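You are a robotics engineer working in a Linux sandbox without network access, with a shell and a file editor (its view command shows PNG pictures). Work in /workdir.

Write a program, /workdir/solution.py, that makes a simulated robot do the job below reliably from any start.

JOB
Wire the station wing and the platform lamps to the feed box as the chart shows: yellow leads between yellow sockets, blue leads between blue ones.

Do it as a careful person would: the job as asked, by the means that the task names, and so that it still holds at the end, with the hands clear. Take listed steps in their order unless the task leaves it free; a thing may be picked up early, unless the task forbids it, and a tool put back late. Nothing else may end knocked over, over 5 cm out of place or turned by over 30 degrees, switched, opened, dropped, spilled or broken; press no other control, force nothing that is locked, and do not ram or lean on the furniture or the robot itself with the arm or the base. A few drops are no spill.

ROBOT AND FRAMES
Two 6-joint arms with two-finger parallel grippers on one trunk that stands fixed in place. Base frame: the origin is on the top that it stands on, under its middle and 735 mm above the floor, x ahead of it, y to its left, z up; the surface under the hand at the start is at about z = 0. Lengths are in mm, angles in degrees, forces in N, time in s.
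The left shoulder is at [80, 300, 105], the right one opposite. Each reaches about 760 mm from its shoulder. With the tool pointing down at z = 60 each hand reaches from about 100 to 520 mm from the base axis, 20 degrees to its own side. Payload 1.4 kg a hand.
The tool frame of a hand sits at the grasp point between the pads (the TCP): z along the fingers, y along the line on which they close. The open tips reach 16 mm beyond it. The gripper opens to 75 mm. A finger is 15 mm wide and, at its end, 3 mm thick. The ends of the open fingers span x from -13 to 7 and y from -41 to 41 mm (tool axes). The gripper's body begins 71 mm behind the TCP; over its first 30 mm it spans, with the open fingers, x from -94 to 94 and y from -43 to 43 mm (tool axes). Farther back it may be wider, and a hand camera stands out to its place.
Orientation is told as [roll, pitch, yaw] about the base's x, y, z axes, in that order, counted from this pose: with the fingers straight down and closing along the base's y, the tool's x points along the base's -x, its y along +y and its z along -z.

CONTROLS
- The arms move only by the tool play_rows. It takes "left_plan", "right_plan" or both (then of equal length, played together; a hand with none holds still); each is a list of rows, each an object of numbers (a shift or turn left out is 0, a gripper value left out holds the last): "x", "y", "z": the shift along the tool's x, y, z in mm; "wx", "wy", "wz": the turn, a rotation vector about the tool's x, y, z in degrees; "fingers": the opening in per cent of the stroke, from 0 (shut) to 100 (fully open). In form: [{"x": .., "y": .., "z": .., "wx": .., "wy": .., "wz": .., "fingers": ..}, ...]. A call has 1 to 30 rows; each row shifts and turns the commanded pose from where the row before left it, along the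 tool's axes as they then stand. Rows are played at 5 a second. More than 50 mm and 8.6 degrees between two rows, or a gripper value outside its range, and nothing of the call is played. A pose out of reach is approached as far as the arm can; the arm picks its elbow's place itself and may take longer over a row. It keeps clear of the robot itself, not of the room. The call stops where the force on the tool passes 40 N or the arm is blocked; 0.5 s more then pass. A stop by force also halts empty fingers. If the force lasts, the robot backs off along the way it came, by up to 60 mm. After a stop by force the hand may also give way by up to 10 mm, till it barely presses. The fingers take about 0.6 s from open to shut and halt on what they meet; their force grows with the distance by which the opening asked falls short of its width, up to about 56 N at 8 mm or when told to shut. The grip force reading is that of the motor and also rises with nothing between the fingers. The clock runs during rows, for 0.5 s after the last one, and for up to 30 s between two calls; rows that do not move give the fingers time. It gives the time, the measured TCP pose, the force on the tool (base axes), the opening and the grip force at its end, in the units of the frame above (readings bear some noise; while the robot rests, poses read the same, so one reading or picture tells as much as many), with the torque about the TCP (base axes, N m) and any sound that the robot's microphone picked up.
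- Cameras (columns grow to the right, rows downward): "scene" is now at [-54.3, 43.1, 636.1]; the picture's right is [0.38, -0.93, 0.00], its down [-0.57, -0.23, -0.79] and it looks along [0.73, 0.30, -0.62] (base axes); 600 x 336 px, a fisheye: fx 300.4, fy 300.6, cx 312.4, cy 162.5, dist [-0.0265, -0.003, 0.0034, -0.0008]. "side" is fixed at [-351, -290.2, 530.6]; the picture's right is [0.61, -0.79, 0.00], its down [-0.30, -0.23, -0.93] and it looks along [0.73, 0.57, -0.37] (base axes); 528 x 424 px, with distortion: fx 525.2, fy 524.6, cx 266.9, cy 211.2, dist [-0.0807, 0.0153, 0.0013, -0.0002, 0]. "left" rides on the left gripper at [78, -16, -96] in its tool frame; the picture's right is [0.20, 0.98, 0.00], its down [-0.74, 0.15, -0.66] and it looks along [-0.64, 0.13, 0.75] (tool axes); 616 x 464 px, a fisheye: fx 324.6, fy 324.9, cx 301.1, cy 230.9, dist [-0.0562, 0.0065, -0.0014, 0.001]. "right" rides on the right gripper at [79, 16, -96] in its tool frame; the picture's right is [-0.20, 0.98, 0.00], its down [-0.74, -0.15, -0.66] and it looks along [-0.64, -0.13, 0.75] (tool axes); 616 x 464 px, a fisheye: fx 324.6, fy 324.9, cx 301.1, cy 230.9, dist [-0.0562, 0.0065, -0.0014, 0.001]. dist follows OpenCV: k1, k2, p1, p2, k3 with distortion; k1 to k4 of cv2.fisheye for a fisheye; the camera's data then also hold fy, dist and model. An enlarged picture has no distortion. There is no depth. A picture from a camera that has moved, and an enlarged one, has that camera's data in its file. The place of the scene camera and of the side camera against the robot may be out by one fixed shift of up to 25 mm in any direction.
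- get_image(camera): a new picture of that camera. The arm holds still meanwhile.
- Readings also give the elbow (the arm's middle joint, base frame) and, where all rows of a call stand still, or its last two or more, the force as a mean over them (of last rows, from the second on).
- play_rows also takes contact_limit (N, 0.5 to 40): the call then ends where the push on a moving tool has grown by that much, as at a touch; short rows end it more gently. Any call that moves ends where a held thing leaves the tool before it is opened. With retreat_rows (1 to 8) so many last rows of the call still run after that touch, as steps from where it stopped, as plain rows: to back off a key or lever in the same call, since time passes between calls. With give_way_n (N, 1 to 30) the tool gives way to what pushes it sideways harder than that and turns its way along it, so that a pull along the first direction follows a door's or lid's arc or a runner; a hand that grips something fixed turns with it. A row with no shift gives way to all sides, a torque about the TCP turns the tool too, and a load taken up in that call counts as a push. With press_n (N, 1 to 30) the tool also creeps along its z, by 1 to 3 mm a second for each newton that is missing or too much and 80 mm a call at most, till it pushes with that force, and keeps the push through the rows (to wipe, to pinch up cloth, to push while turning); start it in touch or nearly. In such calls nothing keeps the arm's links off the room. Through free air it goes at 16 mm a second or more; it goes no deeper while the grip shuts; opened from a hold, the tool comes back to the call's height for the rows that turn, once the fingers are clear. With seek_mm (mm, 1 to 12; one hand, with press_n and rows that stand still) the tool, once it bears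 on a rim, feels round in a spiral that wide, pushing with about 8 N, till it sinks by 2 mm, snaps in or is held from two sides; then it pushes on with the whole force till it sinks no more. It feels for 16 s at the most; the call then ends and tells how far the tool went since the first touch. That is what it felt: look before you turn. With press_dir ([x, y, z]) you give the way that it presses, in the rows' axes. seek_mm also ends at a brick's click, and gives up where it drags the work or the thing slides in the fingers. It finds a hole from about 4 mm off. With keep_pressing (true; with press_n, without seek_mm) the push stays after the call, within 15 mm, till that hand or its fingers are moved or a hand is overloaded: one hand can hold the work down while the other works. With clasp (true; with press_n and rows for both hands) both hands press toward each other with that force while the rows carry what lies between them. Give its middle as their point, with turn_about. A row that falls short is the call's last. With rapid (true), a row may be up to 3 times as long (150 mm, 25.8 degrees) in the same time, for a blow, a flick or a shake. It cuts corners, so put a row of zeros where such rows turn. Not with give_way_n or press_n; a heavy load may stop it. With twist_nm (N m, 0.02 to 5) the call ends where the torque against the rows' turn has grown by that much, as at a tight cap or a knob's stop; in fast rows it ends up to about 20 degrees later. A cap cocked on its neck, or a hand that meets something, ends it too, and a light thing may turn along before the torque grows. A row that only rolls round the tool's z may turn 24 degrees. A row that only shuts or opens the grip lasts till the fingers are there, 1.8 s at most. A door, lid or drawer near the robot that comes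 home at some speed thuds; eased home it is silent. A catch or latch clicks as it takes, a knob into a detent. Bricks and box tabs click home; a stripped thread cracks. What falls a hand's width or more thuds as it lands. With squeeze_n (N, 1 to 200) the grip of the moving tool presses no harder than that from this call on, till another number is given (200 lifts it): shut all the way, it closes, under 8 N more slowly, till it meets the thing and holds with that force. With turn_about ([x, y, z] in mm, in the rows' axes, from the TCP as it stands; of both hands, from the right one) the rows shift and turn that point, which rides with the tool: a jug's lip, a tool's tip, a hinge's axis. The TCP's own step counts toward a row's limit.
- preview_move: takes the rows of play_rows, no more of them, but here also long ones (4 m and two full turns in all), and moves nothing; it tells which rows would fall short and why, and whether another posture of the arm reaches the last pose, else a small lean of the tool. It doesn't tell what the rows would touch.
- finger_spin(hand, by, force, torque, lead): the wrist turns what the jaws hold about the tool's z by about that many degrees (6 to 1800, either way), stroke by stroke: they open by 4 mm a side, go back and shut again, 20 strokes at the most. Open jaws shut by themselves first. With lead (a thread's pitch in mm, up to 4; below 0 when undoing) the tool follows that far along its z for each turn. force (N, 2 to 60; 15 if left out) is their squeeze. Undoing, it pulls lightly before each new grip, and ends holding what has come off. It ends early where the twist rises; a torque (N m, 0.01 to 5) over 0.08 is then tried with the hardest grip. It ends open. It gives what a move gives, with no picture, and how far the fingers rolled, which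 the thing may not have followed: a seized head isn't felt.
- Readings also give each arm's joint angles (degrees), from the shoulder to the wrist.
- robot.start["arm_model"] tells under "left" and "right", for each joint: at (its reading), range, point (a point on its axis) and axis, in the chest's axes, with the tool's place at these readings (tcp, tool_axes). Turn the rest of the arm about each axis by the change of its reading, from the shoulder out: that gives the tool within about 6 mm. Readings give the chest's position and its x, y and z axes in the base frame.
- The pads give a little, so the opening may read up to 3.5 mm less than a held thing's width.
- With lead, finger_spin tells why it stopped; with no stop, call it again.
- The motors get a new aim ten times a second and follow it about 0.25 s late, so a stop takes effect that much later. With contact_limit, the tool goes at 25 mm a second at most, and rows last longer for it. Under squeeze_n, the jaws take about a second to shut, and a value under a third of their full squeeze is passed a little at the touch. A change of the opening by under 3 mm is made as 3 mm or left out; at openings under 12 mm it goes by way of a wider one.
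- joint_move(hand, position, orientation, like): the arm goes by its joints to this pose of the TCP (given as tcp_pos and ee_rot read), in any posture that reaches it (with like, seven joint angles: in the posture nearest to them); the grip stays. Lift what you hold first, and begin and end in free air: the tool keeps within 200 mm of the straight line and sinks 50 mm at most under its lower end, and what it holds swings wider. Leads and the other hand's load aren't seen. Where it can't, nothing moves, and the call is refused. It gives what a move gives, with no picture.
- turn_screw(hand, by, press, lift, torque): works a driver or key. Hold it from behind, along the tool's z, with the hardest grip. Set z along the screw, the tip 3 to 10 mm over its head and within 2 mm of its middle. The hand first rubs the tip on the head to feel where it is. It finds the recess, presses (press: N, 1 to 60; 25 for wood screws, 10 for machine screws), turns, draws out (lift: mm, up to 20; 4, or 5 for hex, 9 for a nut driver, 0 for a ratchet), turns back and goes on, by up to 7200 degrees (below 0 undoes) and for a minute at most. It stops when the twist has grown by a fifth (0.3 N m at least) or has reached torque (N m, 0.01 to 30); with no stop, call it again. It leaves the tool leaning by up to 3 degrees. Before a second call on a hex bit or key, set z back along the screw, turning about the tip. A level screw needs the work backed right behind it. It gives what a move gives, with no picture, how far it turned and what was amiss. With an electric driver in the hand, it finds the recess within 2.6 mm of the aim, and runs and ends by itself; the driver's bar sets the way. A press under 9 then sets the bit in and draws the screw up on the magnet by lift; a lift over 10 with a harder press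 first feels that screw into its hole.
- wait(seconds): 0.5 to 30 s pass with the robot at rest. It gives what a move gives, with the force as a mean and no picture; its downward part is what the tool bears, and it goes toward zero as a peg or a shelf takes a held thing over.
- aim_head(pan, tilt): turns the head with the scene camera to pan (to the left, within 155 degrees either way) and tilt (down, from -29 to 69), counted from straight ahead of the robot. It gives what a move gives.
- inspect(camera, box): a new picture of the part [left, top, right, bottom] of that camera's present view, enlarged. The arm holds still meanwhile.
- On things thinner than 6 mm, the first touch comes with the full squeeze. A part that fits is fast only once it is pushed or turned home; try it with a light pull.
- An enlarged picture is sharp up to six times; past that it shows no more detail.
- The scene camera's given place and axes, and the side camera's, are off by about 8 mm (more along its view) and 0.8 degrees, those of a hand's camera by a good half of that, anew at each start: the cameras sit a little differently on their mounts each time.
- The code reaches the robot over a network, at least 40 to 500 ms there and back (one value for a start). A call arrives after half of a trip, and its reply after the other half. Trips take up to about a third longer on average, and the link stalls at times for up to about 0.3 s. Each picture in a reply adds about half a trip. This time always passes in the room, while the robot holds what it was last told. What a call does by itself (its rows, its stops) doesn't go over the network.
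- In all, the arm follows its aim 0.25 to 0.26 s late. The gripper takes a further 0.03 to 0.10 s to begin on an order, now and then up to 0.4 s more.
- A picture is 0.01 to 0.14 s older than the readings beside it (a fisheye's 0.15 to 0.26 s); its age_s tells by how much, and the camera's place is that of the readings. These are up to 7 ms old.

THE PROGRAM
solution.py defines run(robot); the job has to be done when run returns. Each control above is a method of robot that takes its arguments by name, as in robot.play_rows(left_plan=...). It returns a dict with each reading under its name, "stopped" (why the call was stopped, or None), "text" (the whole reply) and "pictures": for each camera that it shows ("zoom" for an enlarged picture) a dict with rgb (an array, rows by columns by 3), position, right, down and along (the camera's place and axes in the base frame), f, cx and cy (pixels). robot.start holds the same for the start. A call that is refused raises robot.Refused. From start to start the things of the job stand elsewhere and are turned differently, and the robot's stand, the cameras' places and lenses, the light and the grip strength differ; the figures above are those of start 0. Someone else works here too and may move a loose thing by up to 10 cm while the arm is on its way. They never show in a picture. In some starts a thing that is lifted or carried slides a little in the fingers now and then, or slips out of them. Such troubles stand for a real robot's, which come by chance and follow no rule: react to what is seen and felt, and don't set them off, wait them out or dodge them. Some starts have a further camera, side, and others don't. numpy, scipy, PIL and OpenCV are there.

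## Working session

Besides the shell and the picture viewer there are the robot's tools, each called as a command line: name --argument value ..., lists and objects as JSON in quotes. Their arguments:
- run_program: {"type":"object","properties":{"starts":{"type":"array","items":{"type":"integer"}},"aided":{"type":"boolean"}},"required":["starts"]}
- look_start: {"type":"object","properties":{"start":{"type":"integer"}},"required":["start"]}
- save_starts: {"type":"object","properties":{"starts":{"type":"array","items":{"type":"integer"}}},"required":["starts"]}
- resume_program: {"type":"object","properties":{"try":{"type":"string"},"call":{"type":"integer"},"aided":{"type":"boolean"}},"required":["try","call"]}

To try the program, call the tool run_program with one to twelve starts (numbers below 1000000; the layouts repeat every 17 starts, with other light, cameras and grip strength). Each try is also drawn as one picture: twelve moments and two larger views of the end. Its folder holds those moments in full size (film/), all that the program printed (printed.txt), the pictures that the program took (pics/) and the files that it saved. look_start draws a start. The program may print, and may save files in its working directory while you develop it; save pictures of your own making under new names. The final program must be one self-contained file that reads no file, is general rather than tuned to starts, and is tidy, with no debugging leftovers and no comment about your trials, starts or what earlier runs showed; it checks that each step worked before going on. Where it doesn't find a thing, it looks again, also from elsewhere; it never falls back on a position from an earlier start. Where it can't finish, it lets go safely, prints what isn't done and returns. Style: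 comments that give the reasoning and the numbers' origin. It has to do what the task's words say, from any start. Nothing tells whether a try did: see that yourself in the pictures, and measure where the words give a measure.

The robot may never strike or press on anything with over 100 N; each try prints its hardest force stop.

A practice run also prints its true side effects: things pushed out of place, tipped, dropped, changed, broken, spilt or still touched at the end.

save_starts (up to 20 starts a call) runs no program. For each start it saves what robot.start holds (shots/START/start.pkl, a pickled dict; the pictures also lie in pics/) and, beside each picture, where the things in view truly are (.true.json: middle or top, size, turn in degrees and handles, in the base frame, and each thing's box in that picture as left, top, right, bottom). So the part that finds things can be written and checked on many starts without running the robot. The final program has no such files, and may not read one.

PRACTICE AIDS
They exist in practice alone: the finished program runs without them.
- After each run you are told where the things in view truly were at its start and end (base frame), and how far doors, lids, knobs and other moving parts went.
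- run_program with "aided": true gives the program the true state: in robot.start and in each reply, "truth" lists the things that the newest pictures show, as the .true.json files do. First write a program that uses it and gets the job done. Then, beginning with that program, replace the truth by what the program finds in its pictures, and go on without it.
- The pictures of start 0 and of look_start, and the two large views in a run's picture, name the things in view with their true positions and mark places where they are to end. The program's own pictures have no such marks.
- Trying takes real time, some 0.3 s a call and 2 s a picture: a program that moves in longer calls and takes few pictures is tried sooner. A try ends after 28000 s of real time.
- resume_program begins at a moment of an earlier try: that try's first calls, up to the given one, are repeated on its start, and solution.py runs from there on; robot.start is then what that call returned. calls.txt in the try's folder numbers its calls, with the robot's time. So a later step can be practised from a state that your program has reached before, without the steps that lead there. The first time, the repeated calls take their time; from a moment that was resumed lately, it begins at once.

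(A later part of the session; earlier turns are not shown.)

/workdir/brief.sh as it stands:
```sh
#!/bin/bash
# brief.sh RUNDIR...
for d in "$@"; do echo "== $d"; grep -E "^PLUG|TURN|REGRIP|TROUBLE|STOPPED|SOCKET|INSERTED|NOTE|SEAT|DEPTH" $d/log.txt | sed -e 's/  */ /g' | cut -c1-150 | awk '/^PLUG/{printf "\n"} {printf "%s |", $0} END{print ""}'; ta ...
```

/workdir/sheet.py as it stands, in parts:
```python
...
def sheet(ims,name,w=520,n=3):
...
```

run_program --starts '[17,18,26,28,30,32,38,41]'

```text
start 17: the program ran to its end; ended at 870 s after 779 calls; force stops 0; side effects: none; picture: runs/017_start17/film.png
truly, at the start (base frame, mm): yellow lead middle [552.0, 424.0, 3.0]; yellow plug middle [402.0, 391.0, 6.0], turned 114.0 degrees; yellow plug middle [415.0, 352.0, 6.0], turned 111.0 degrees; yellow lead middle [331.0, 86.0, 16.0]; yellow plug middle [389.0, 219.0, 6.0], turned 161.0 degrees; yellow plug middle [427.0, 205.0, 6.0], turned 161.0 degrees; blue lead middle [569.0, 482.0, 3.0]; blue plug middle [507.0, 344.0, 6.0], turned 153.0 degrees; blue plug middle [541.0, 328.0, 6.0], turned 159.0 degrees; blue lead middle [248.0, 166.0, 2.0]; blue plug middle [283.0, 316.0, 6.0], turned 159.0 degrees; blue plug middle [321.0, 302.0, 6.0], turned 159.0 degrees; scatter jar middle [543.0, -168.0, 396.0], turned -147.0 degrees; model goods van middle [556.0, -153.0, 527.0], turned 43.0 degrees; wiring chart middle [640.0, 8.0, 133.0], turned -135.0 degrees; scatter jar middle [618.0, -93.0, 396.0], turned -138.0 degrees
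truly, at the end (base frame, mm): yellow lead middle [536.0, 257.0, 67.0]; yellow plug middle [446.0, 147.0, 53.0], turned 161.0 degrees; yellow plug middle [653.0, 354.0, 52.0], turned 57.0 degrees; yellow lead middle [405.0, 137.0, 52.0]; yellow plug middle [556.0, 257.0, 52.0], turned -136.0 degrees; yellow plug middle [349.0, 50.0, 52.0], turned -136.0 degrees; blue lead middle [531.0, 260.0, 42.0]; blue plug middle [422.0, 123.0, 52.0], turned 44.0 degrees; blue plug middle [629.0, 330.0, 52.0], turned 77.0 degrees; blue lead middle [430.0, 116.0, 67.0]; blue plug middle [531.0, 233.0, 52.0], turned -136.0 degrees; blue plug middle [325.0, 26.0, 52.0], turned -135.0 degrees; scatter jar middle [543.0, -168.0, 396.0], turned -147.0 degrees; model goods van middle [556.0, -153.0, 527.0], turned 43.0 degrees; scatter jar middle [618.0, -93.0, 396.0], turned -138.0 degrees
[('Sb', 13.9), ('Wb', 10.4), ('Lb', 14.2), ('Pb', 13.3), ('Sy', 13.8), ('Wy', 12.1), ('Ly', 13.8), ('Py', 13.6)]

start 18: the program ran to its end; ended at 1246 s after 671 calls; force stops 1, the hardest at 40 N; side effects: none; picture: runs/017_start18/film.png
truly, at the start (base frame, mm): yellow lead middle [569.0, 508.0, 2.0]; yellow plug middle [450.0, 409.0, 6.0], turned 137.0 degrees; yellow plug middle [480.0, 382.0, 6.0], turned 137.0 degrees; yellow lead middle [291.0, 66.0, 3.0]; yellow plug middle [369.0, 181.0, 6.0], turned 164.0 degrees; yellow plug middle [407.0, 171.0, 6.0], turned 164.0 degrees; blue lead middle [578.0, 371.0, 2.0]; blue plug middle [473.0, 276.0, 6.0], turned 114.0 degrees; blue plug middle [486.0, 241.0, 6.0], turned 122.0 degrees; blue lead middle [258.0, 116.0, 2.0]; blue plug middle [294.0, 266.0, 6.0], turned 159.0 degrees; blue plug middle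 [331.0, 252.0, 6.0], turned 159.0 degrees; scatter jar middle [543.0, -168.0, 396.0], turned -147.0 degrees; wiring chart middle [665.0, 34.0, 133.0], turned -135.0 degrees; model goods van middle [556.0, -153.0, 527.0], turned 43.0 degrees; scatter jar middle [618.0, -93.0, 396.0], turned -138.0 degrees
truly, at the end (base frame, mm): yellow lead middle [443.0, 334.0, 8.0]; yellow plug middle [398.0, 312.0, 8.0], turned 82.0 degrees; yellow plug middle [289.0, 345.0, 6.0], turned 92.0 degrees; yellow lead middle [480.0, 308.0, 23.0]; yellow plug middle [556.0, 257.0, 52.0], turned -137.0 degrees; yellow plug middle [400.0, 186.0, 6.0], turned 17.0 degrees; blue lead middle [495.0, 369.0, 3.0]; blue plug middle [353.0, 260.0, 6.0], turned 125.0 degrees; blue plug middle [485.0, 239.0, 6.0], turned 111.0 degrees; blue lead middle [353.0, 156.0, 8.0]; blue plug middle [292.0, 296.0, 7.0], turned -169.0 degrees; blue plug middle [317.0, 301.0, 6.0], turned -164.0 degrees; scatter jar middle [543.0, -168.0, 396.0], turned -147.0 degrees; model goods van middle [556.0, -153.0, 527.0], turned 43.0 degrees; scatter jar middle [618.0, -93.0, 396.0], turned -138.0 degrees
[('Sb', None), ('Wb', None), ('Lb', None), ('Pb', None), ('Sy', None), ('Wy', None), ('Ly', 13.7), ('Py', None)]

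start 26: the program ran to its end; ended at 890 s after 698 calls; force stops 0; side effects: none; picture: runs/017_start26/film.png
truly, at the start (base frame, mm): yellow lead middle [517.0, 423.0, 2.0]; yellow plug middle [367.0, 383.0, 6.0], turned 112.0 degrees; yellow plug middle [383.0, 347.0, 6.0], turned 112.0 degrees; yellow lead middle [251.0, 59.0, 2.0]; yellow plug middle [361.0, 168.0, 6.0], turned 127.0 degrees; yellow plug middle [385.0, 136.0, 6.0], turned 127.0 degrees; blue lead middle [640.0, 383.0, 16.0]; blue plug middle [509.0, 322.0, 6.0], turned 131.0 degrees; blue plug middle [536.0, 291.0, 6.0], turned 131.0 degrees; blue lead middle [194.0, 199.0, 2.0]; blue plug middle [294.0, 317.0, 6.0], turned 132.0 degrees; blue plug middle [321.0, 287.0, 6.0], turned 132.0 degrees; wiring chart middle [648.0, 31.0, 133.0], turned -135.0 degrees; model goods van middle [556.0, -153.0, 527.0], turned 43.0 degrees; scatter jar middle [618.0, -93.0, 396.0], turned -138.0 degrees
truly, at the end (base frame, mm): yellow lead middle [556.0, 275.0, 61.0]; yellow plug middle [445.0, 148.0, 53.0], turned 45.0 degrees; yellow plug middle [653.0, 354.0, 52.0], turned 47.0 degrees; yellow lead middle [399.0, 222.0, 21.0]; yellow plug middle [556.0, 257.0, 52.0], turned -135.0 degrees; yellow plug middle [389.0, 137.0, 6.0], turned 116.0 degrees; blue lead middle [465.0, 83.0, 52.0]; blue plug middle [421.0, 123.0, 52.0], turned 45.0 degrees; blue plug middle [366.0, 182.0, 7.0], turned 50.0 degrees; blue lead middle [418.0, 123.0, 62.0]; blue plug middle [532.0, 233.0, 52.0], turned -135.0 degrees; blue plug middle [324.0, 26.0, 52.0], turned -131.0 degrees; scatter jar middle [543.0, -168.0, 396.0], turned -147.0 degrees; model goods van middle [556.0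, -153.0, 527.0], turned 43.0 degrees; scatter jar middle [618.0, -93.0, 396.0], turned -138.0 degrees
[('Sb', None), ('Wb', 13.3), ('Lb', 14.0), ('Pb', 12.6), ('Sy', 13.8), ('Wy', 12.0), ('Ly', 13.9), ('Py', None)]

start 28: the program ran to its end; ended at 1252 s after 908 calls; force stops 1, the hardest at 40 N; side effects: none; picture: runs/017_start28/film.png
truly, at the start (base frame, mm): yellow lead middle [560.0, 513.0, 2.0]; yellow plug middle [458.0, 396.0, 6.0], turned 146.0 degrees; yellow plug middle [491.0, 374.0, 6.0], turned 146.0 degrees; yellow lead middle [219.0, 123.0, 2.0]; yellow plug middle [362.0, 183.0, 6.0], turned 105.0 degrees; yellow plug middle [372.0, 144.0, 6.0], turned 105.0 degrees; blue lead middle [532.0, 394.0, 2.0]; blue plug middle [402.0, 309.0, 6.0], turned 131.0 degrees; blue plug middle [428.0, 279.0, 6.0], turned 131.0 degrees; blue lead middle [217.0, 255.0, 2.0]; blue plug middle [324.0, 367.0, 6.0], turned 129.0 degrees; blue plug middle [349.0, 336.0, 6.0], turned 129.0 degrees; scatter jar middle [543.0, -168.0, 396.0], turned -147.0 degrees; wiring chart middle [649.0, 28.0, 133.0], turned -135.0 degrees; model goods van middle [556.0, -153.0, 527.0], turned 43.0 degrees; scatter jar middle [618.0, -93.0, 396.0], turned -138.0 degrees
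truly, at the end (base frame, mm): yellow lead middle [487.0, 283.0, 23.0]; yellow plug middle [446.0, 147.0, 53.0], turned 48.0 degrees; yellow plug middle [518.0, 272.0, 7.0], turned 115.0 degrees; yellow lead middle [433.0, 180.0, 50.0]; yellow plug middle [556.0, 258.0, 52.0], turned -142.0 degrees; yellow plug middle [349.0, 50.0, 52.0], turned -135.0 degrees; blue lead middle [537.0, 249.0, 48.0]; blue plug middle [422.0, 123.0, 52.0], turned 50.0 degrees; blue plug middle [629.0, 330.0, 52.0], turned 155.0 degrees; blue lead middle [217.0, 255.0, 2.0]; blue plug middle [324.0, 367.0, 6.0], turned 129.0 degrees; blue plug middle [348.0, 336.0, 6.0], turned 129.0 degrees; scatter jar middle [543.0, -168.0, 396.0], turned -147.0 degrees; model goods van middle [556.0, -153.0, 527.0], turned 43.0 degrees; scatter jar middle [618.0, -93.0, 396.0], turned -138.0 degrees
[('Sb', 13.8), ('Wb', 13.6), ('Lb', None), ('Pb', None), ('Sy', None), ('Wy', 11.4), ('Ly', 13.6), ('Py', 14.0)]

start 30: the program ran to its end; ended at 1249 s after 880 calls; force stops 0; side effects: none; picture: runs/017_start30/film.png
truly, at the start (base frame, mm): yellow lead middle [475.0, 542.0, 2.0]; yellow plug middle [400.0, 407.0, 6.0], turned 158.0 degrees; yellow plug middle [437.0, 392.0, 6.0], turned 158.0 degrees; yellow lead middle [265.0, 55.0, 2.0]; yellow plug middle [350.0, 159.0, 6.0], turned 165.0 degrees; yellow plug middle [389.0, 149.0, 6.0], turned 165.0 degrees; blue lead middle [537.0, 498.0, 2.0]; blue plug middle [498.0, 348.0, 6.0], turned 173.0 degrees; blue plug middle [538.0, 344.0, 6.0], turned 173.0 degrees; blue lead middle [352.0, 187.0, 2.0]; blue plug middle [444.0, 279.0, 6.0], turned 162.0 degrees; blue plug middle [482.0, 267.0, 6.0], turned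 162.0 degrees; scatter jar middle [543.0, -168.0, 396.0], turned -147.0 degrees; wiring chart middle [648.0, 31.0, 133.0], turned -135.0 degrees; model goods van middle [556.0, -153.0, 527.0], turned 43.0 degrees; scatter jar middle [618.0, -93.0, 396.0], turned -138.0 degrees
truly, at the end (base frame, mm): yellow lead middle [583.0, 325.0, 46.0]; yellow plug middle [412.0, 459.0, 6.0], turned -94.0 degrees; yellow plug middle [653.0, 354.0, 52.0], turned -83.0 degrees; yellow lead middle [414.0, 196.0, 32.0]; yellow plug middle [556.0, 258.0, 53.0], turned -142.0 degrees; yellow plug middle [396.0, 156.0, 6.0], turned 166.0 degrees; blue lead middle [519.0, 256.0, 57.0]; blue plug middle [421.0, 123.0, 52.0], turned 50.0 degrees; blue plug middle [628.0, 330.0, 52.0], turned 47.0 degrees; blue lead middle [383.0, 148.0, 46.0]; blue plug middle [532.0, 233.0, 52.0], turned -136.0 degrees; blue plug middle [325.0, 26.0, 52.0], turned -133.0 degrees; scatter jar middle [543.0, -168.0, 396.0], turned -147.0 degrees; model goods van middle [556.0, -153.0, 527.0], turned 43.0 degrees; scatter jar middle [618.0, -93.0, 396.0], turned -138.0 degrees
[('Sb', 13.9), ('Wb', 13.6), ('Lb', 13.9), ('Pb', 13.0), ('Sy', 13.9), ('Wy', None), ('Ly', 12.8), ('Py', None)]

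start 32: the program ran to its end; ended at 1146 s after 749 calls; force stops 0; side effects: none; picture: runs/017_start32/film.png
truly, at the start (base frame, mm): yellow lead middle [547.0, 475.0, 2.0]; yellow plug middle [414.0, 396.0, 6.0], turned 129.0 degrees; yellow plug middle [439.0, 364.0, 6.0], turned 129.0 degrees; yellow lead middle [344.0, 161.0, 4.0]; yellow plug middle [390.0, 303.0, 6.0], turned 154.0 degrees; yellow plug middle [426.0, 285.0, 6.0], turned 154.0 degrees; blue lead middle [631.0, 432.0, 2.0]; blue plug middle [514.0, 347.0, 6.0], turned 115.0 degrees; blue plug middle [531.0, 311.0, 6.0], turned 115.0 degrees; blue lead middle [297.0, 101.0, 2.0]; blue plug middle [402.0, 214.0, 6.0], turned 129.0 degrees; blue plug middle [428.0, 183.0, 6.0], turned 129.0 degrees; scatter jar middle [543.0, -168.0, 396.0], turned -147.0 degrees; wiring chart middle [629.0, 0.0, 133.0], turned -134.0 degrees; model goods van middle [556.0, -153.0, 527.0], turned 43.0 degrees; scatter jar middle [618.0, -93.0, 396.0], turned -138.0 degrees
truly, at the end (base frame, mm): yellow lead middle [577.0, 227.0, 54.0]; yellow plug middle [445.0, 147.0, 55.0], turned 15.0 degrees; yellow plug middle [653.0, 355.0, 52.0], turned 112.0 degrees; yellow lead middle [453.0, 140.0, 58.0]; yellow plug middle [556.0, 257.0, 52.0], turned -135.0 degrees; yellow plug middle [349.0, 50.0, 52.0], turned -105.0 degrees; blue lead middle [435.0, 272.0, 19.0]; blue plug middle [422.0, 123.0, 52.0], turned 43.0 degrees; blue plug middle [543.0, 298.0, 6.0], turned 168.0 degrees; blue lead middle [404.0, 159.0, 29.0]; blue plug middle [532.0, 233.0, 52.0], turned -135.0 degrees; blue plug middle [435.0, 185.0, 6.0], turned 145.0 degrees; scatter jar middle [543.0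, -168.0, 396.0], turned -147.0 degrees; model goods van middle [556.0, -153.0, 527.0], turned 43.0 degrees; scatter jar middle [618.0, -93.0, 396.0], turned -138.0 degrees
[('Sb', None), ('Wb', 13.1), ('Lb', 14.0), ('Pb', None), ('Sy', 13.7), ('Wy', 10.7), ('Ly', 13.8), ('Py', 13.7)]

start 38: the program ran to its end; ended at 958 s after 797 calls; force stops 6, the hardest at 42 N; side effects: none; picture: runs/017_start38/film.png
truly, at the start (base frame, mm): yellow lead middle [261.0, 655.0, 2.0]; yellow plug middle [225.0, 504.0, 6.0], turned 174.0 degrees; yellow plug middle [265.0, 500.0, 6.0], turned 174.0 degrees; yellow lead middle [347.0, 164.0, 2.0]; yellow plug middle [333.0, 308.0, 6.0], turned -163.0 degrees; yellow plug middle [372.0, 319.0, 6.0], turned -163.0 degrees; blue lead middle [350.0, 573.0, 2.0]; blue plug middle [339.0, 439.0, 6.0], turned 149.0 degrees; blue plug middle [352.0, 418.0, 6.0], turned 142.0 degrees; blue lead middle [205.0, 195.0, 2.0]; blue plug middle [198.0, 349.0, 6.0], turned 175.0 degrees; blue plug middle [237.0, 346.0, 6.0], turned 175.0 degrees
truly, at the end (base frame, mm): yellow lead middle [399.0, 494.0, 60.0]; yellow plug middle [411.0, 319.0, 52.0], turned 91.0 degrees; yellow plug middle [411.0, 612.0, 52.0], turned 90.0 degrees; yellow lead middle [325.0, 360.0, 18.0]; yellow plug middle [411.0, 475.0, 52.0], turned -98.0 degrees; yellow plug middle [378.0, 292.0, 6.0], turned 163.0 degrees; blue lead middle [419.0, 483.0, 64.0]; blue plug middle [411.0, 285.0, 52.0], turned 89.0 degrees; blue plug middle [411.0, 578.0, 52.0], turned 61.0 degrees; blue lead middle [413.0, 286.0, 88.0]; blue plug middle [411.0, 441.0, 52.0], turned -93.0 degrees; blue plug middle [411.0, 148.0, 52.0], turned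 -150.0 degrees; scatter jar middle [703.0, 271.0, 396.0], turned -93.0 degrees; scatter jar middle [703.0, 377.0, 396.0], turned -84.0 degrees; model goods van middle [702.0, 323.0, 527.0], turned 90.0 degrees; scatter jar middle [703.0, 165.0, 396.0], turned -102.0 degrees
[('Sb', 13.8), ('Wb', 13.7), ('Lb', 14.0), ('Pb', 14.0), ('Sy', 13.7), ('Wy', 14.3), ('Ly', 14.0), ('Py', None)]

start 41: the program ran to its end; ended at 697 s after 605 calls; force stops 0; side effects: none; picture: runs/017_start41/film.png
truly, at the start (base frame, mm): yellow lead middle [250.0, 306.0, 2.0]; yellow plug middle [179.0, 169.0, 6.0], turned 160.0 degrees; yellow plug middle [216.0, 156.0, 6.0], turned 160.0 degrees; yellow lead middle [338.0, -89.0, 2.0]; yellow plug middle [299.0, 50.0, 6.0], turned -153.0 degrees; yellow plug middle [335.0, 69.0, 6.0], turned -153.0 degrees; blue lead middle [341.0, 318.0, 2.0]; blue plug middle [287.0, 173.0, 6.0], turned 167.0 degrees; blue plug middle [326.0, 164.0, 6.0], turned 167.0 degrees; blue lead middle [128.0, -75.0, 2.0]; blue plug middle [197.0, 63.0, 6.0], turned 146.0 degrees; blue plug middle [230.0, 40.0, 6.0], turned 146.0 degrees; wiring chart middle [635.0, 29.0, 133.0], turned -90.0 degrees; scatter jar middle [703.0, 265.0, 396.0], turned -102.0 degrees; scatter jar middle [703.0, 371.0, 396.0], turned -93.0 degrees; scatter jar middle [703.0, 159.0, 396.0], turned -75.0 degrees
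truly, at the end (base frame, mm): yellow lead middle [396.0, 194.0, 62.0]; yellow plug middle [411.0, 19.0, 52.0], turned 91.0 degrees; yellow plug middle [411.0, 312.0, 52.0], turned 91.0 degrees; yellow lead middle [404.0, -25.0, 58.0]; yellow plug middle [411.0, 175.0, 52.0], turned -68.0 degrees; yellow plug middle [411.0, -118.0, 53.0], turned -106.0 degrees; blue lead middle [386.0, 176.0, 47.0]; blue plug middle [411.0, -15.0, 52.0], turned 92.0 degrees; blue plug middle [411.0, 278.0, 52.0], turned 122.0 degrees; blue lead middle [419.0, -28.0, 62.0]; blue plug middle [411.0, 141.0, 52.0], turned -93.0 degrees; blue plug middle [411.0, -152.0, 53.0], turned -160.0 degrees; scatter jar middle [703.0, 265.0, 396.0], turned -102.0 degrees; model goods van middle [702.0, 299.0, 527.0], turned 88.0 degrees; scatter jar middle [703.0, 371.0, 396.0], turned -93.0 degrees; scatter jar middle [703.0, -135.0, 396.0], turned -102.0 degrees
[('Sb', 13.8), ('Wb', 13.3), ('Lb', 13.9), ('Pb', 11.9), ('Sy', 13.3), ('Wy', 14.6), ('Ly', 13.9), ('Py', 11.1)]
```

```bash
cd /workdir && sed -i 's/INSERTED|NOTE|SEAT|DEPTH|HEARD/INSERTED|NOTE|SEAT|DEPTH/' brief.sh && cat > brief.py <<'EOF'
import sys,re
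for d in sys.argv[1:]:
    print('==',d); out=[]
    for l in open(d+'/log.txt'):
        s=re.sub(r'\s+',' ',l.strip()).replace('. ',' ').replace('.]',']').replace('[ ','[')
        if s.startswith('PLUG'):
            w=s.split(' ',2); out.append(w[1][0]+' '+re.sub(r'STATION WING','STAT',w[2]).replace('PLATFORM','PLAT').replace('False','F').replace('True','REV').replace('34.0','34'))
        elif not out: continue
        elif s.startswith('DEPTH'): out[-1]+=' |D '+' '.join(s.split(' ')[2:4])
        elif s.startswith('FINAL'): out.append('final')
        elif s.startswith('HEARD') and 'snap' not in s: out[-1]+=' |'+s[:50]
        elif s.startswith(('TURN','REGRIP','TROUBLE','STOPPED','SOCKET','INSERTED','SEAT','NOTE')):
            out[-1]+=' |'+s.replace('TROUBLE the','!').replace('SOCKET','S').replace('INSERTED','IN').replace('REGRIP at','RG')[:62]
    print('\n'.join(out))
EOF
python3 brief.py runs/017_start{17,41,38,26}
```

```text
== runs/017_start17
y LAMPS [-89 -53 5] 115 (34, F, -3) 23.5 |! fingers do not come to rest beside the plug
b STAT [-61 136 6] -66 (-5, F, 0) 56.8 |RG [-70 0 6] -56 |! plug is not in the fingers
b STAT [-71 4 6] -66 (34, F, 0) 115.5 |S 197.8 0 A26 |! pin does not come to rest over the socket
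b WING [-105 86 5] -35 (34, F, -3) 194.8 |S -94.95 0 B12 |IN False 12 259.7 |D 9.7 0.73 |SEAT -94.95 9.65118138345084 26 0 30 |SEATED True 20 285.7 |D 10.7 0.55
b STAT [-134 -23 5] 173 (15, F, 0) 290.4 |RG [-190 0 6] 153 |S 197.8 0 C26 |IN False 26 365.9 |D 9.8 0.88 |SEAT 197.8 9.81825872758143 26 45 30 |SEATED True 20 392.8 |D 13.9 0.84
y PLAT [-55 -38 5] 118 (-25, F, 0) 398.1 |RG [-150 -40 6] 118 |! plug in the fingers is not clearly seen
y PLAT [-150 -41 5] 134 (34, F, 0) 449.1 |S -197.8 0 A26 |IN True 22 511.5 |D 12.9 0.7
y LAMPS [-92 -57 5] 109 (34, F, 0) 516.6 |S 94.95 0 B26 |IN True 12 565.0 |D 13.9 0.7
b LAMPS [-233 -59 5] 114 (34, F, 0) 570.1 |S 60.95 0 C26 |IN True 12 616.3 |D 13.9 0.76
b PLAT [-197 -37 5] 170 (34, F, 0) 621.3 |S -231.8 0 A26 |IN True 26 694.0 |D 12.2 0.63
y STAT [-168 50 6] -169 (-15, F, -7) 699.1 |RG [-210 20 6] 171 |S 231.8 10 B26 |IN True 16 774.0 |D 14.3 0.61
y WING [-252 24 5] -159 (15, F, 0) 779.2 |RG [-290 40 6] -169 |S -60.95 0 C26 |IN True 26 856.1 |D 12.1 0.77
final |D 13.9 0.79 |D 10.4 0.47 |D 14.2 0.66 |D 13.3 0.67 |D 13.8 0.68 |D 12.1 0.78 |D 13.8 0.74 |D 13.6 0.73
== runs/017_start41
b WING [-123 95 5] -103 (34, F, 0) 26.7 |S -94.95 0 B26 |IN True 14 77.9 |D 14.5 0.71
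b STAT [-80 81 5] -143 (-5, F, 0) 83.5 |RG [-110 180 6] -103 |S 197.8 0 C26 |IN True 12 148.4 |D 14.3 0.73
y LAMPS [-111 -33 6] 117 (5, F, 0) 153.9 |RG [-170 -120 6] -153 |S 94.95 0 A26 |IN True 20 225.5 |D 13.9 0.73
y PLAT [-73 -12 6] 132 (-5, F, 0) 230.9 |RG [-110 100 6] 92 |RG [-110 100 6] 92 |RG [-110 100 6] 92 |! plug is not clearly seen
y PLAT [-117 113 5] 125 (15, F, 0) 307.7 |RG [-150 120 6] 105 |RG [-150 120 6] 105 |S -197.8 0 B12 |IN False 12 392.5 |D 9.0 0.79 |SEAT -197.8 8.975009438348017 26 -45 30 |SEATED True 32 428.5 |D 11.7 0.74
b LAMPS [-216 -20 5] 56 (34, F, 0) 434.5 |S 60.95 0 C26 |IN True 12 487.2 |D 14.6 0.68
b PLAT [-175 -17 6] 155 (15, F, 0) 492.3 |RG [-210 -60 6] -165 |S -231.8 -5 A26 |IN True 22 560.2 |D 11.8 0.85
y STAT [-195 79 5] -100 (34, F, 0) 566.8 |S 231.8 0 B26 |IN True 14 617.8 |D 13.7 0.67
y WING [-233 98 6] -129 (34, F, 0) 623.3 |S -60.95 0 C26 |IN True 10 681.9 |D 14.6 0.6
final |D 13.8 0.72 |D 13.3 0.76 |D 13.9 0.72 |D 11.9 0.84 |D 13.3 0.7 |D 14.6 0.58 |D 13.9 0.64 |D 11.1 0.75
== runs/017_start38
y LAMPS [-77 -75 6] 106 (15, F, 0) 29.4 |RG [-130 -80 6] 106 |S 94.95 0 C26 |IN True 14 91.0 |D 13.7 0.78
y PLAT [-38 -63 6] 108 (-25, F, -9) 95.9 |STOPPED stopped in row 9 (left hand): the force on the tool pa |! hand met something over the plug |NOTE anchored [0.07 -2.21 -1.82 -1.46 0.12 0.07] [-0.04 0.05 0
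y PLAT [-38 -63 6] 108 (-25, F, -9) 124.0 |STOPPED stopped in row 8 (left hand): the force on the tool pa |! hand met something over the plug |NOTE anchored [-0.01 -2.3 -1.55 -1.59 -0.02 -0.06] [-0.06 0.03
y PLAT [-38 -63 6] 108 (-25, F, -9) 151.7 |STOPPED stopped in row 9 (left hand): the force on the tool pa |! hand met something over the plug |NOTE anchored [0.09 -2.57 -1.36 -1.97 0.13 0.17] [-0.06 0.07 -
y PLAT [-38 -63 6] 108 (-25, F, -9) 179.8 |STOPPED stopped in row 9 (left hand): the force on the tool pa |! hand met something over the plug |NOTE anchored [0.06 -2.23 -1.58 -1.85 0.03 0.1 ] [-0.08 0.06 0
y PLAT [-38 -63 6] 108 (-25, F, -9) 208.5 |STOPPED stopped in row 9 (left hand): the force on the tool pa |! hand met something over the plug |NOTE anchored [0.01 -2.33 -1.47 -1.74 0.04 0.01] [-0.04 0.01 0
y PLAT [-38 -63 6] 108 (-25, F, -9) 236.2 |STOPPED stopped in row 9 (left hand): the force on the tool pa |! hand met something over the plug |NOTE anchored [-0.08 -2.16 -1.62 -1.67 -0.03 -0.11] [-0.04 0.0
b WING [-72 61 6] -121 (5, F, 3) 264.6 |RG [-90 80 6] -81 |RG [-90 80 6] -81 |S -94.95 0 A26 |IN True 26 356.8 |D 12.9 0.78
b STAT [-50 33 6] -144 (-25, F, 9) 361.9 |! plug is not clearly seen
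b STAT [-44 30 6] -134 (-25, F, 9) 384.4 |! fingers do not come to rest beside the plug
b STAT [-44 30 6] -135 (-25, F, 9) 418.8 |! fingers do not come to rest beside the plug
b STAT [-44 30 6] -134 (-25, F, 9) 453.5 |RG [-90 -80 6] -84 |RG [-90 -80 6] -84 |RG [-90 -80 6] -84 |! plug does not sit well in the fingers
b STAT [-80 -93 6] -109 (15, F, 0) 567.8 |RG [-110 -80 6] -89 |S 197.8 0 B12 |IN False 12 636.4 |D 9.1 0.8 |SEAT 197.8 9.114215241482256 26 0 30 |SEATED True 20 665.8 |D 13.8 0.66
b LAMPS [-214 -34 5] 86 (34, F, 0) 671.0 |S 60.95 0 C26 |IN True 14 721.0 |D 13.7 0.75
b PLAT [-168 -27 6] 140 (25, F, -9) 726.2 |RG [-210 -60 6] 140 |S -231.8 0 A26 |IN True 20 791.2 |D 12.4 0.75
y STAT [-146 122 6] -96 (15, F, 0) 796.3 |RG [-110 100 6] -76 |S 231.8 0 B26 |IN True 14 865.1 |D 13.8 0.77
y WING [-185 124 6] -132 (15, F, 0) 870.5 |RG [-210 80 6] -132 |RG [-210 80 6] -132 |S -60.95 0 C26 |IN True 20 944.4 |D 14.3 0.71
final |D 13.8 0.69 |D 13.7 0.72 |D 14.0 0.71 |D 14.0 0.74 |D 13.7 0.81 |D 14.3 0.67 |D 14.0 0.6
== runs/017_start26
y LAMPS [-75 -110 5] 82 (34, F, 0) 23.9 |S 94.95 0 A26 |IN True 24 82.2 |D 13.3 0.73
y PLAT [-34 -111 6] 71 (34, F, -9) 87.6 |! fingers do not come to rest beside the plug
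y PLAT [-34 -111 6] 71 (34, F, -9) 120.9 |! fingers do not come to rest beside the plug
y PLAT [-34 -111 6] 71 (34, F, -9) 154.6 |! fingers do not come to rest beside the plug
y PLAT [-34 -111 6] 71 (34, F, -9) 188.4 |! fingers do not come to rest beside the plug
y PLAT [-34 -111 6] 71 (34, F, -9) 221.8 |! fingers do not come to rest beside the plug
y PLAT [-34 -111 6] 71 (34, F, -9) 255.5 |! fingers do not come to rest beside the plug
b WING [-79 109 6] -94 (5, F, 0) 289.0 |! fingers do not come to rest beside the plug
b STAT [-39 106 6] -94 (-5, F, 7) 319.4 |RG [-90 40 6] -44 |! plug is not clearly seen
b STAT [-88 33 6] -83 (15, F, 0) 364.4 |RG [-90 40 6] -53 |! plug is not in the fingers
b WING [-79 109 6] -92 (-5, F, 0) 407.1 |RG [-70 100 6] -42 |S -94.95 0 B12 |IN False 12 474.6 |D 9.3 0.71 |SEAT -94.95 9.2696242432827 26 0 30 |SEATED True 17 500.3 |D 13.7 0.64
b STAT [-75 -94 6] -159 (-15, F, 0) 505.2 |! plug is not clearly seen
b STAT [-75 -94 6] -158 (-15, F, 0) 527.6 |! plug is not clearly seen
b STAT [-75 -94 6] -159 (-15, F, 0) 550.2 |! plug is not clearly seen
b STAT [-75 -94 6] -159 (-15, F, 0) 572.5 |! plug is not clearly seen
b LAMPS [-227 -52 6] 87 (34, F, 0) 594.6 |S 60.95 0 C26 |IN True 12 642.5 |D 13.7 0.63
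b PLAT [-180 -43 5] 139 (-25, F, -5) 647.4 |RG [-230 -40 6] 139 |RG [-230 -40 6] 139 |S -231.8 0 A26 |IN True 16 731.6 |D 13.5 0.79
y STAT [-185 38 6] -113 (15, F, 0) 736.7 |RG [-90 40 6] -53 |S 231.8 0 B26 |IN True 16 796.9 |D 13.7 0.86
y WING [-219 56 6] -122 (15, F, 0) 802.4 |RG [-250 0 6] -122 |S -60.95 0 C26 |STOPPED stopped in row 5 (left hand): the arm was blocked; the |IN True 24 875.7 |NOTE anchored [-0.52 -2.37 0.69 0.03 -0.7 -1.15] [0.09 -0.08 0 |D 11.6 0.72
final |D 13.3 0.7 |D 14.0 0.62 |D 12.6 0.77 |D 13.8 0.85 |D 12.0 0.74 |D 13.9 0.76
```

```bash
cd /workdir && python3 brief.py runs/017_start{18,28,30,32} | cut -c1-230
```

```text
== runs/017_start18
b WING [-71 51 6] -111 (5, F, 0) 33.7 |RG [-70 -20 6] -71 |! plug is not in the fingers
y LAMPS [-77 -94 5] 120 (15, F, 0) 94.8 |RG [-110 -60 6] 110 |S 94.95 0 B26 |IN True 18 199.1 |D 13.7 0.66
y PLAT [-42 -74 6] 119 (-25, F, -7) 206.6 |! fingers do not come to rest beside the plug
y PLAT [-42 -74 5] 119 (-25, F, -7) 252.4 |! fingers do not come to rest beside the plug
y PLAT [-42 -74 6] 119 (-25, F, -7) 297.6 |! fingers do not come to rest beside the plug
y PLAT [-42 -74 6] 119 (-25, F, -9) 342.5 |! fingers do not come to rest beside the plug |STOPPED stopped in row 3 (left hand): the force on the tool pa |NOTE anchored [0 0 0 0 0 0] [-0.17 0.02 0.08 -0.06 -0.31 -0.01
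y PLAT [-42 -75 6] 119 (-25, F, -7) 387.0 |! fingers do not come to rest beside the plug
y PLAT [-42 -75 6] 119 (-25, F, -7) 432.0 |! fingers do not come to rest beside the plug
b WING [-69 -17 5] -92 (5, F, 0) 477.4 |RG [-110 -80 6] -92 |! plug is not in the fingers
b LAMPS [-190 -88 5] 114 (34, F, 0) 537.0 |S 60.95 0 C26 |! pin does not find the hole
b WING [-111 -37 6] -117 (15, F, 0) 666.5 |RG [-70 -40 6] -67 |! plug is not clearly seen
y WING [-183 129 6] -85 (5, F, 0) 725.8 |RG [-170 80 6] -45 |! plug is not in the fingers
b STAT [-36 34 6] -115 (-25, F, 9) 790.9 |! fingers do not come to rest beside the plug
b WING [-78 -37 5] -91 (15, F, 0) 834.9 |RG [-150 -40 6] -81 |! plug is not in the fingers
y STAT [-143 131 6] -85 (-15, F, -7) 896.5 |RG [-90 80 6] -45 |! plug is not clearly seen
y WING [-169 72 5] -61 (34, F, 0) 959.0 |S -60.95 0 A26 |! pin does not find the hole
y STAT [-76 66 6] -105 (5, F, 0) 1108.7 |RG [-70 0 6] -65 |! plug is not clearly seen
y STAT [-63 -13 6] -96 (5, F, 0) 1172.7 |RG [-250 -20 6] -106 |! plug is not in the fingers
final |D 13.7 0.54
== runs/017_start28
b STAT [-106 22 6] -95 (15, F, 0) 26.6 |RG [-70 0 6] -65 |S 197.8 0 A26 |! plug in the fingers is not clearly seen
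b WING [-145 24 6] -95 (15, F, 0) 85.9 |RG [-150 0 6] -75 |! plug is not in the fingers
b WING [-149 -3 6] -86 (34, F, 0) 128.4 |S -94.95 0 B12 |IN False 12 182.6 |D 10.9 0.81 |SEAT -94.95 10.872700973745609 26 0 30 |SEATED True 14 210.4 |D 13.3 0.78
b STAT [-71 8 6] -150 (-25, F, -5) 216.0 |RG [-170 0 6] 170 |RG [-170 0 6] 170 |S 197.8 0 C26 |! plug has slid in the fingers
b STAT [-167 -2 5] 164 (34, F, 0) 297.5 |S 197.8 0 A26 |! plug has slid in the fingers
b STAT [-166 -12 5] 137 (34, F, -3) 354.7 |RG [-170 -20 6] 137 |! plug is not clearly seen
y WING [-168 125 6] -75 (15, F, 0) 400.7 |RG [-110 160 6] -25 |! plug is not clearly seen
b STAT [-168 -15 6] 133 (34, F, -3) 447.2 |S 197.8 0 B26 |IN True 20 516.7 |D 14.1 0.68
y STAT [-48 92 6] -111 (-25, F, 3) 522.8 |! fingers do not come to rest beside the plug
y WING [-112 145 5] -52 (15, F, 0) 555.8 |RG [-70 160 6] -22 |! plug is not in the fingers
y LAMPS [-87 -99 6] 61 (5, REV, 0) 605.7 |TURN to [-150 -60 6] 121
y PLAT [-49 -117 5] 76 (34, F, 0) 646.1 |! fingers do not come to rest beside the plug
y LAMPS [-150 -60 5] 110 (34, F, 0) 685.6 |S 94.95 0 C26 |! pin does not find the hole
y LAMPS [-145 -44 6] 117 (34, F, 0) 785.5 |RG [-130 -20 6] 107 |! plug is not clearly seen
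y LAMPS [-120 -39 5] 123 (34, F, -5) 832.4 |S 94.95 0 A26 |IN False 26 936.6 |D 10.1 0.76 |SEAT 94.95 10.11489281609559 26 0 30 |SEATED True 23 968.2 |D 13.4 0.66
y PLAT [-50 -114 6] 19 (-25, REV, 0) 973.7 |TURN to [-110 -200 6] -81
y PLAT [-103 -200 6] -78 (34, F, 0) 1016.3 |S -197.8 0 B26 |IN True 10 1077.5 |D 14.0 0.7
y STAT [-35 94 6] -106 (-25, F, 9) 1083.5 |! fingers do not come to rest beside the plug
y WING [-71 151 5] -28 (34, F, 0) 1123.0 |S -60.95 0 C26 |STOPPED stopped in row 5 (left hand): the arm was blocked; the |IN False 24 1202.1 |NOTE anchored [-0.69 -1.87 0.31 0.44 -1.66 -0.59] [0.12 0.08 - |D 11.8 0.77 |SEAT -60.95
final |D 13.8 0.69 |D 13.6 0.69 |D 11.4 0.8 |D 13.6 0.72 |D 14.0 0.72
== runs/017_start30
b WING [-107 120 6] -52 (34, F, 0) 25.4 |! fingers do not come to rest beside the plug
b LAMPS [-93 28 5] 116 (15, F, 0) 62.3 |! fingers do not come to rest beside the plug
b STAT [-76 145 6] -53 (15, F, 0) 100.4 |! place is out of reach |NOTE ["left hand out of reach, approached as far as the arm ca |NOTE anchored [0.44 -5.13 -2.37 -2.87 0.66 0.93] [0.06 -0.16 0
b PLAT [-51 49 5] 114 (-25, F, 0) 134.3 |RG [-170 40 6] 134 |S -231.8 0 B26 |IN True 16 205.1 |D 14.6 0.75
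b LAMPS [-76 35 5] 104 (15, F, 0) 210.8 |RG [-130 20 6] 104 |S 60.95 0 C26 |IN True 12 289.2 |D 13.7 0.72
b WING [-106 120 5] -52 (34, F, 0) 294.6 |! fingers do not come to rest beside the plug
y PLAT [-40 -102 6] 120 (-25, F, -9) 330.0 |! fingers do not come to rest beside the plug
b STAT [-75 145 6] -53 (15, F, 0) 365.5 |! fingers do not come to rest beside the plug
b WING [-105 117 6] -50 (34, F, 0) 402.0 |S -94.95 0 A26 |! plug in the fingers is not clearly seen
b WING [-64 83 5] -45 (34, F, 3) 453.1 |S -94.95 0 B12 |IN True 10 521.6 |D 12.9 0.76
y LAMPS [-75 -123 6] 120 (-25, F, 9) 526.9 |! fingers do not come to rest beside the plug
b STAT [-52 127 5] 3 (-25, REV, 0) 570.6 |TURN to [-70 40 6] -57
b STAT [-69 41 6] -57 (34, F, 0) 611.2 |S 197.8 0 C26 |IN True 14 666.8 |D 13.8 0.8
y LAMPS [-69 -120 5] 114 (-25, F, 7) 672.6 |RG [-130 -120 6] 104 |! plug is not in the fingers
y PLAT [-38 -94 6] 117 (-25, F, -9) 729.7 |! fingers do not come to rest beside the plug
y STAT [-180 107 6] -67 (15, F, 0) 766.5 |RG [-130 120 6] -37 |S 231.8 0 A26 |! pin does not come to rest over the socket
y WING [-208 94 6] -127 (15, F, 0) 850.3 |RG [-250 120 6] -177 |S -60.95 0 B26 |! plug in the fingers is not clearly seen
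y LAMPS [-123 -107 5] 132 (-25, F, -5) 910.1 |RG [-170 -120 6] 132 |! plug is not clearly seen
y LAMPS [-150 -125 6] 162 (34, F, -3) 952.3 |S 94.95 0 C26 |IN True 12 1012.1 |D 12.7 0.6
y PLAT [-40 -93 6] 121 (-25, F, -9) 1017.6 |! fingers do not come to rest beside the plug
y PLAT [-40 -93 6] 121 (-25, F, -9) 1052.9 |! fingers do not come to rest beside the plug
y PLAT [-40 -93 6] 121 (-25, F, -9) 1088.1 |! fingers do not come to rest beside the plug
y PLAT [-40 -93 6] 121 (-25, F, -9) 1123.8 |! fingers do not come to rest beside the plug
y STAT [-177 57 6] -86 (15, F, 0) 1159.3 |RG [-210 20 6] -86 |S 231.8 0 A26 |IN True 24 1233.2 |D 13.9 0.62
final |D 13.9 0.72 |D 13.6 0.76 |D 13.9 0.76 |D 13.0 0.74 |D 13.9 0.64 |D 12.8 0.59
== runs/017_start32
b LAMPS [-78 -48 5] 85 (34, F, 0) 27.7 |S 60.95 0 A26 |IN True 18 97.1 |D 13.6 0.7
b PLAT [-35 -46 5] 99 (-15, F, -9) 103.0 |! fingers do not come to rest beside the plug
b PLAT [-35 -46 5] 100 (-15, F, -9) 145.6 |! fingers do not come to rest beside the plug
y LAMPS [-146 11 5] 122 (34, F, 0) 188.9 |S 94.95 0 B12 |IN False 12 250.6 |D 8.7 0.63 |SEAT 94.95 8.725582196821165 26 0 30 |SEATED True 20 285.3 |D 13.8 0.65
y PLAT [-54 41 6] 132 (-25, F, 0) 291.5 |RG [-170 20 6] 132 |S -197.8 0 C26 |STOPPED stopped in row 5 (left hand): the arm was blocked; the |IN False 18 393.2 |NOTE anchored [-0.69 -2.22 1.03 0.36 -1.97 0.6 ] [0.07 -0.02 0 |D 9.0 
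b PLAT [-34 -46 5] 99 (-15, F, -9) 439.0 |! fingers do not come to rest beside the plug
b PLAT [-34 -46 5] 99 (-15, F, -9) 482.7 |! fingers do not come to rest beside the plug
b WING [-92 131 6] -110 (-5, F, 0) 523.6 |RG [-70 20 6] -50 |S -94.95 0 A26 |IN True 16 627.0 |D 13.9 0.66
b STAT [-40 117 6] -59 (-15, F, 9) 633.4 |! plug is not clearly seen
b STAT [-40 117 6] -59 (-15, F, 9) 661.8 |! plug is not clearly seen
b STAT [-40 117 6] -59 (-15, F, 9) 690.1 |! plug is not clearly seen
b STAT [-40 117 6] -59 (-15, F, 9) 718.4 |! plug is not clearly seen
b STAT [-40 117 6] -59 (-15, F, 9) 747.0 |! plug is not clearly seen
b STAT [-40 117 6] -59 (-15, F, 9) 775.0 |! plug is not clearly seen
b PLAT [-34 -46 5] 99 (-15, F, -9) 803.1 |! fingers do not come to rest beside the plug
b PLAT [-34 -46 5] 99 (-15, F, -9) 847.9 |! fingers do not come to rest beside the plug
y WING [-198 94 6] -97 (5, F, 0) 892.3 |RG [-270 160 6] 163 |S -60.95 0 B26 |STOPPED stopped in row 5 (left hand): the arm was blocked; the |IN False 24 984.2 |NOTE anchored [-0.51 -2.02 1.24 -0.57 -1.73 -0.13] [0.08 0.01  |D 9.6 
y STAT [-167 82 6] -156 (-25, F, 3) 1036.4 |RG [-210 140 6] 144 |S 231.8 10 C26 |IN True 18 1126.1 |D 13.7 0.86
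final |D 13.1 0.7 |D 14.0 0.77 |D 13.7 0.86 |D 10.7 0.72 |D 13.8 0.66 |D 13.7 0.68
```

View /workdir/runs/017_start17/film.png

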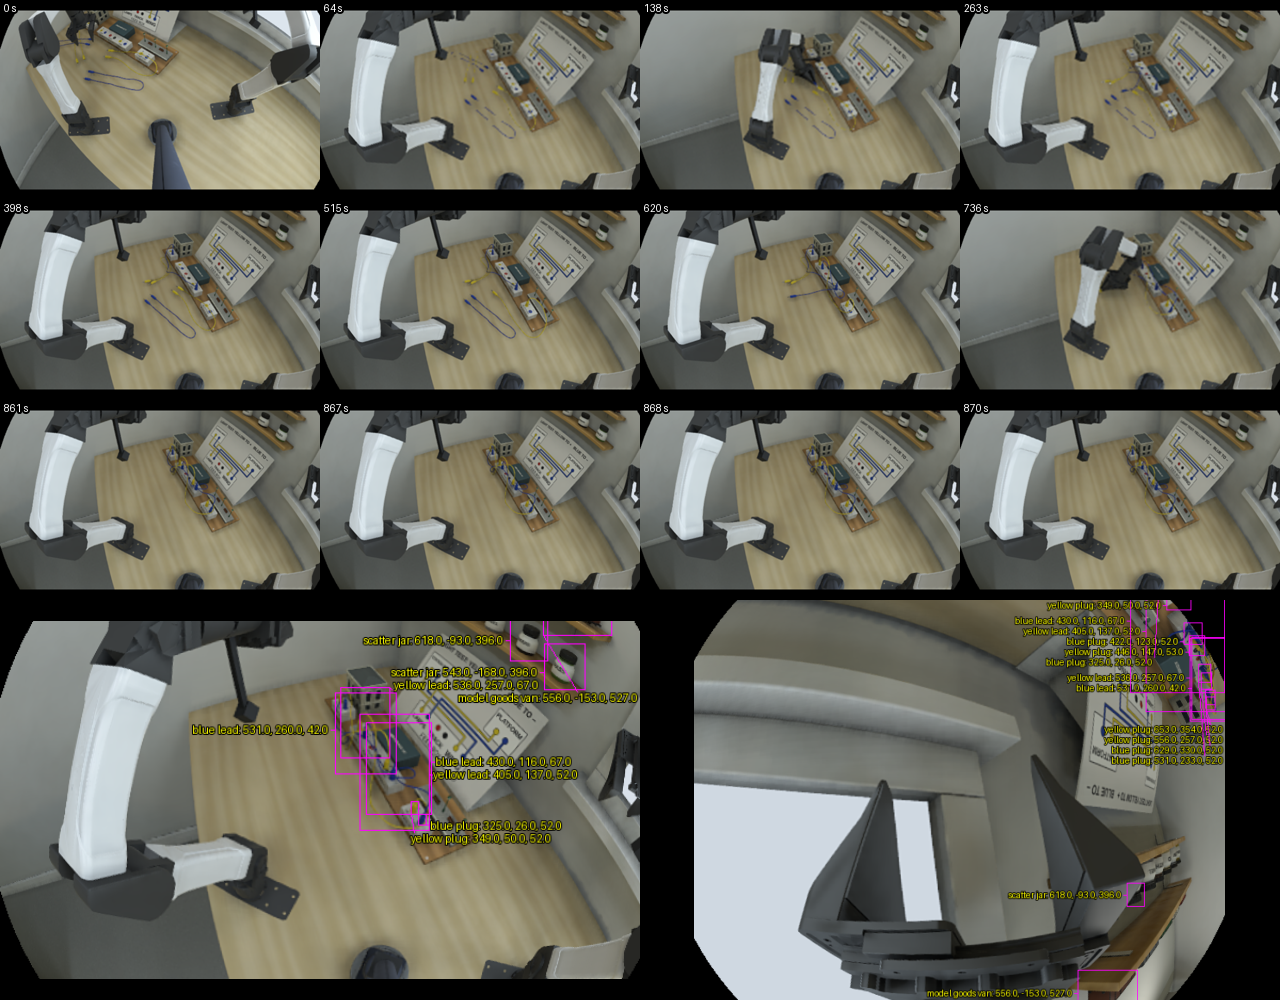

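```bash
cd /workdir && cat sheet.py; for s in 17 41; do ls runs/017_start$s/d*_depth.jpg | tail -8 | sed 's/.*\/d\([0-9]*\)_.*/\1/' | tr '\n' ' '; echo; done; python3 - <<'EOF'
import glob,cv2
from sheet import sheet
ims=[]
for s in (17,41):
    for f in sorted(glob.glob(f'runs/017_start{s}/d*_depth.jpg'))[-8:]:
        im=cv2.imread(f)[...,::-1]; h,w=im.shape[:2]; ims.append((f'{s} '+f[-13:-10],im[h//2-150:h//2+130,w//2-150:w//2+150]))
print(h,w)
sheet(ims,'v/a.png',300,4)
EOF
```

```text
import pickle,numpy as np,cv2,sys
def sheet(ims,name,w=520,n=3):
    out=[]
    for t,im in ims:
        im=cv2.resize(im.astype(np.uint8),(w,int(im.shape[0]*w/im.shape[1])),interpolation=cv2.INTER_AREA)
        out.append((t,im))
    h=min(max(i.shape[0] for _,i in out),w)
    ims=[]
    for t,im in out:
        c=np.zeros((h,w,3),np.uint8); c[:min(h,im.shape[0])]=im[:h]
        cv2.putText(c,str(t),(5,20),0,.6,(255,0,0),2); ims.append(c)
    while len(ims)%n: ims.append(np.zeros_like(ims[0]))
    cv2.imwrite(name,np.vstack([np.hstack(ims[i:i+n]) for i in range(0,len(ims),n)])[...,::-1])
if __name__=='__main__':
    keep=pickle.load(open(sys.argv[1]+'/out.pkl','rb'))[0]
    tags=sys.argv[4:] or list(keep)
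    sheet([(t,keep[t][0]['rgb']) for t in tags],'v/a.png',int(sys.argv[2]),int(sys.argv[3]))
204 205 206 207 208 209 210 211 
156 157 158 159 160 161 162 163 
600 600
```

View /workdir/v/a.png

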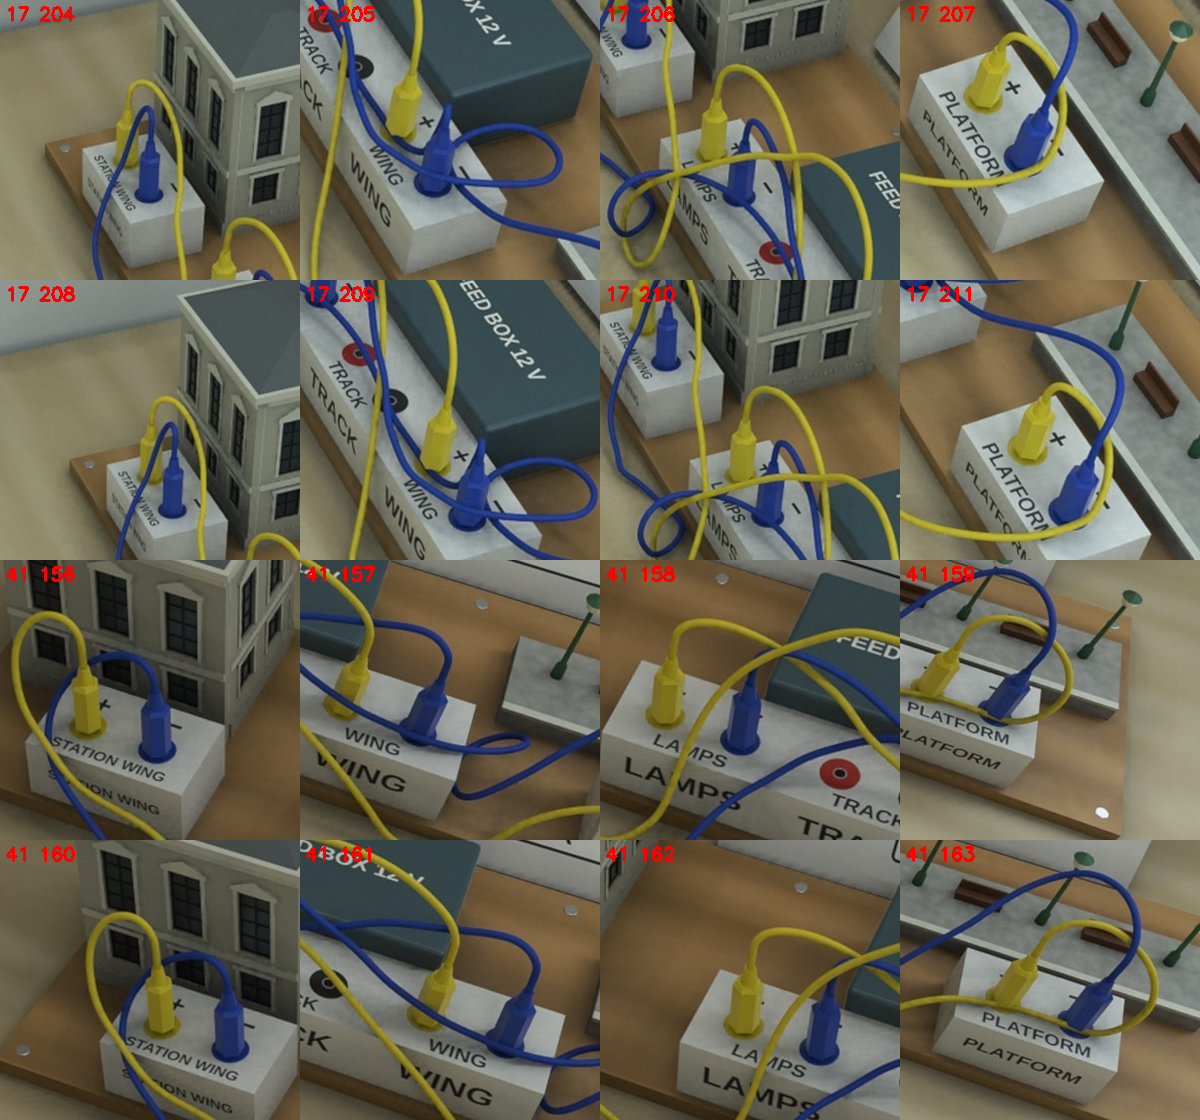

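```bash
cd /workdir && python3 - <<'EOF'
import glob,cv2
from sheet import sheet
ims=[]
fs=sorted(glob.glob('runs/017_start41/d*_survey.jpg')); print(len(fs))
for k in (1,2,3,5,6,7,8,9):
    im=cv2.imread(fs[k])[...,::-1]; h,w=im.shape[:2]; ims.append((f'41 step{k}',im[int(h*.12):int(h*.85),int(w*.08):int(w*.92)]))
print(h,w)
sheet(ims,'v/a.png',660,2)
EOF
```

```text
10
600 600
```

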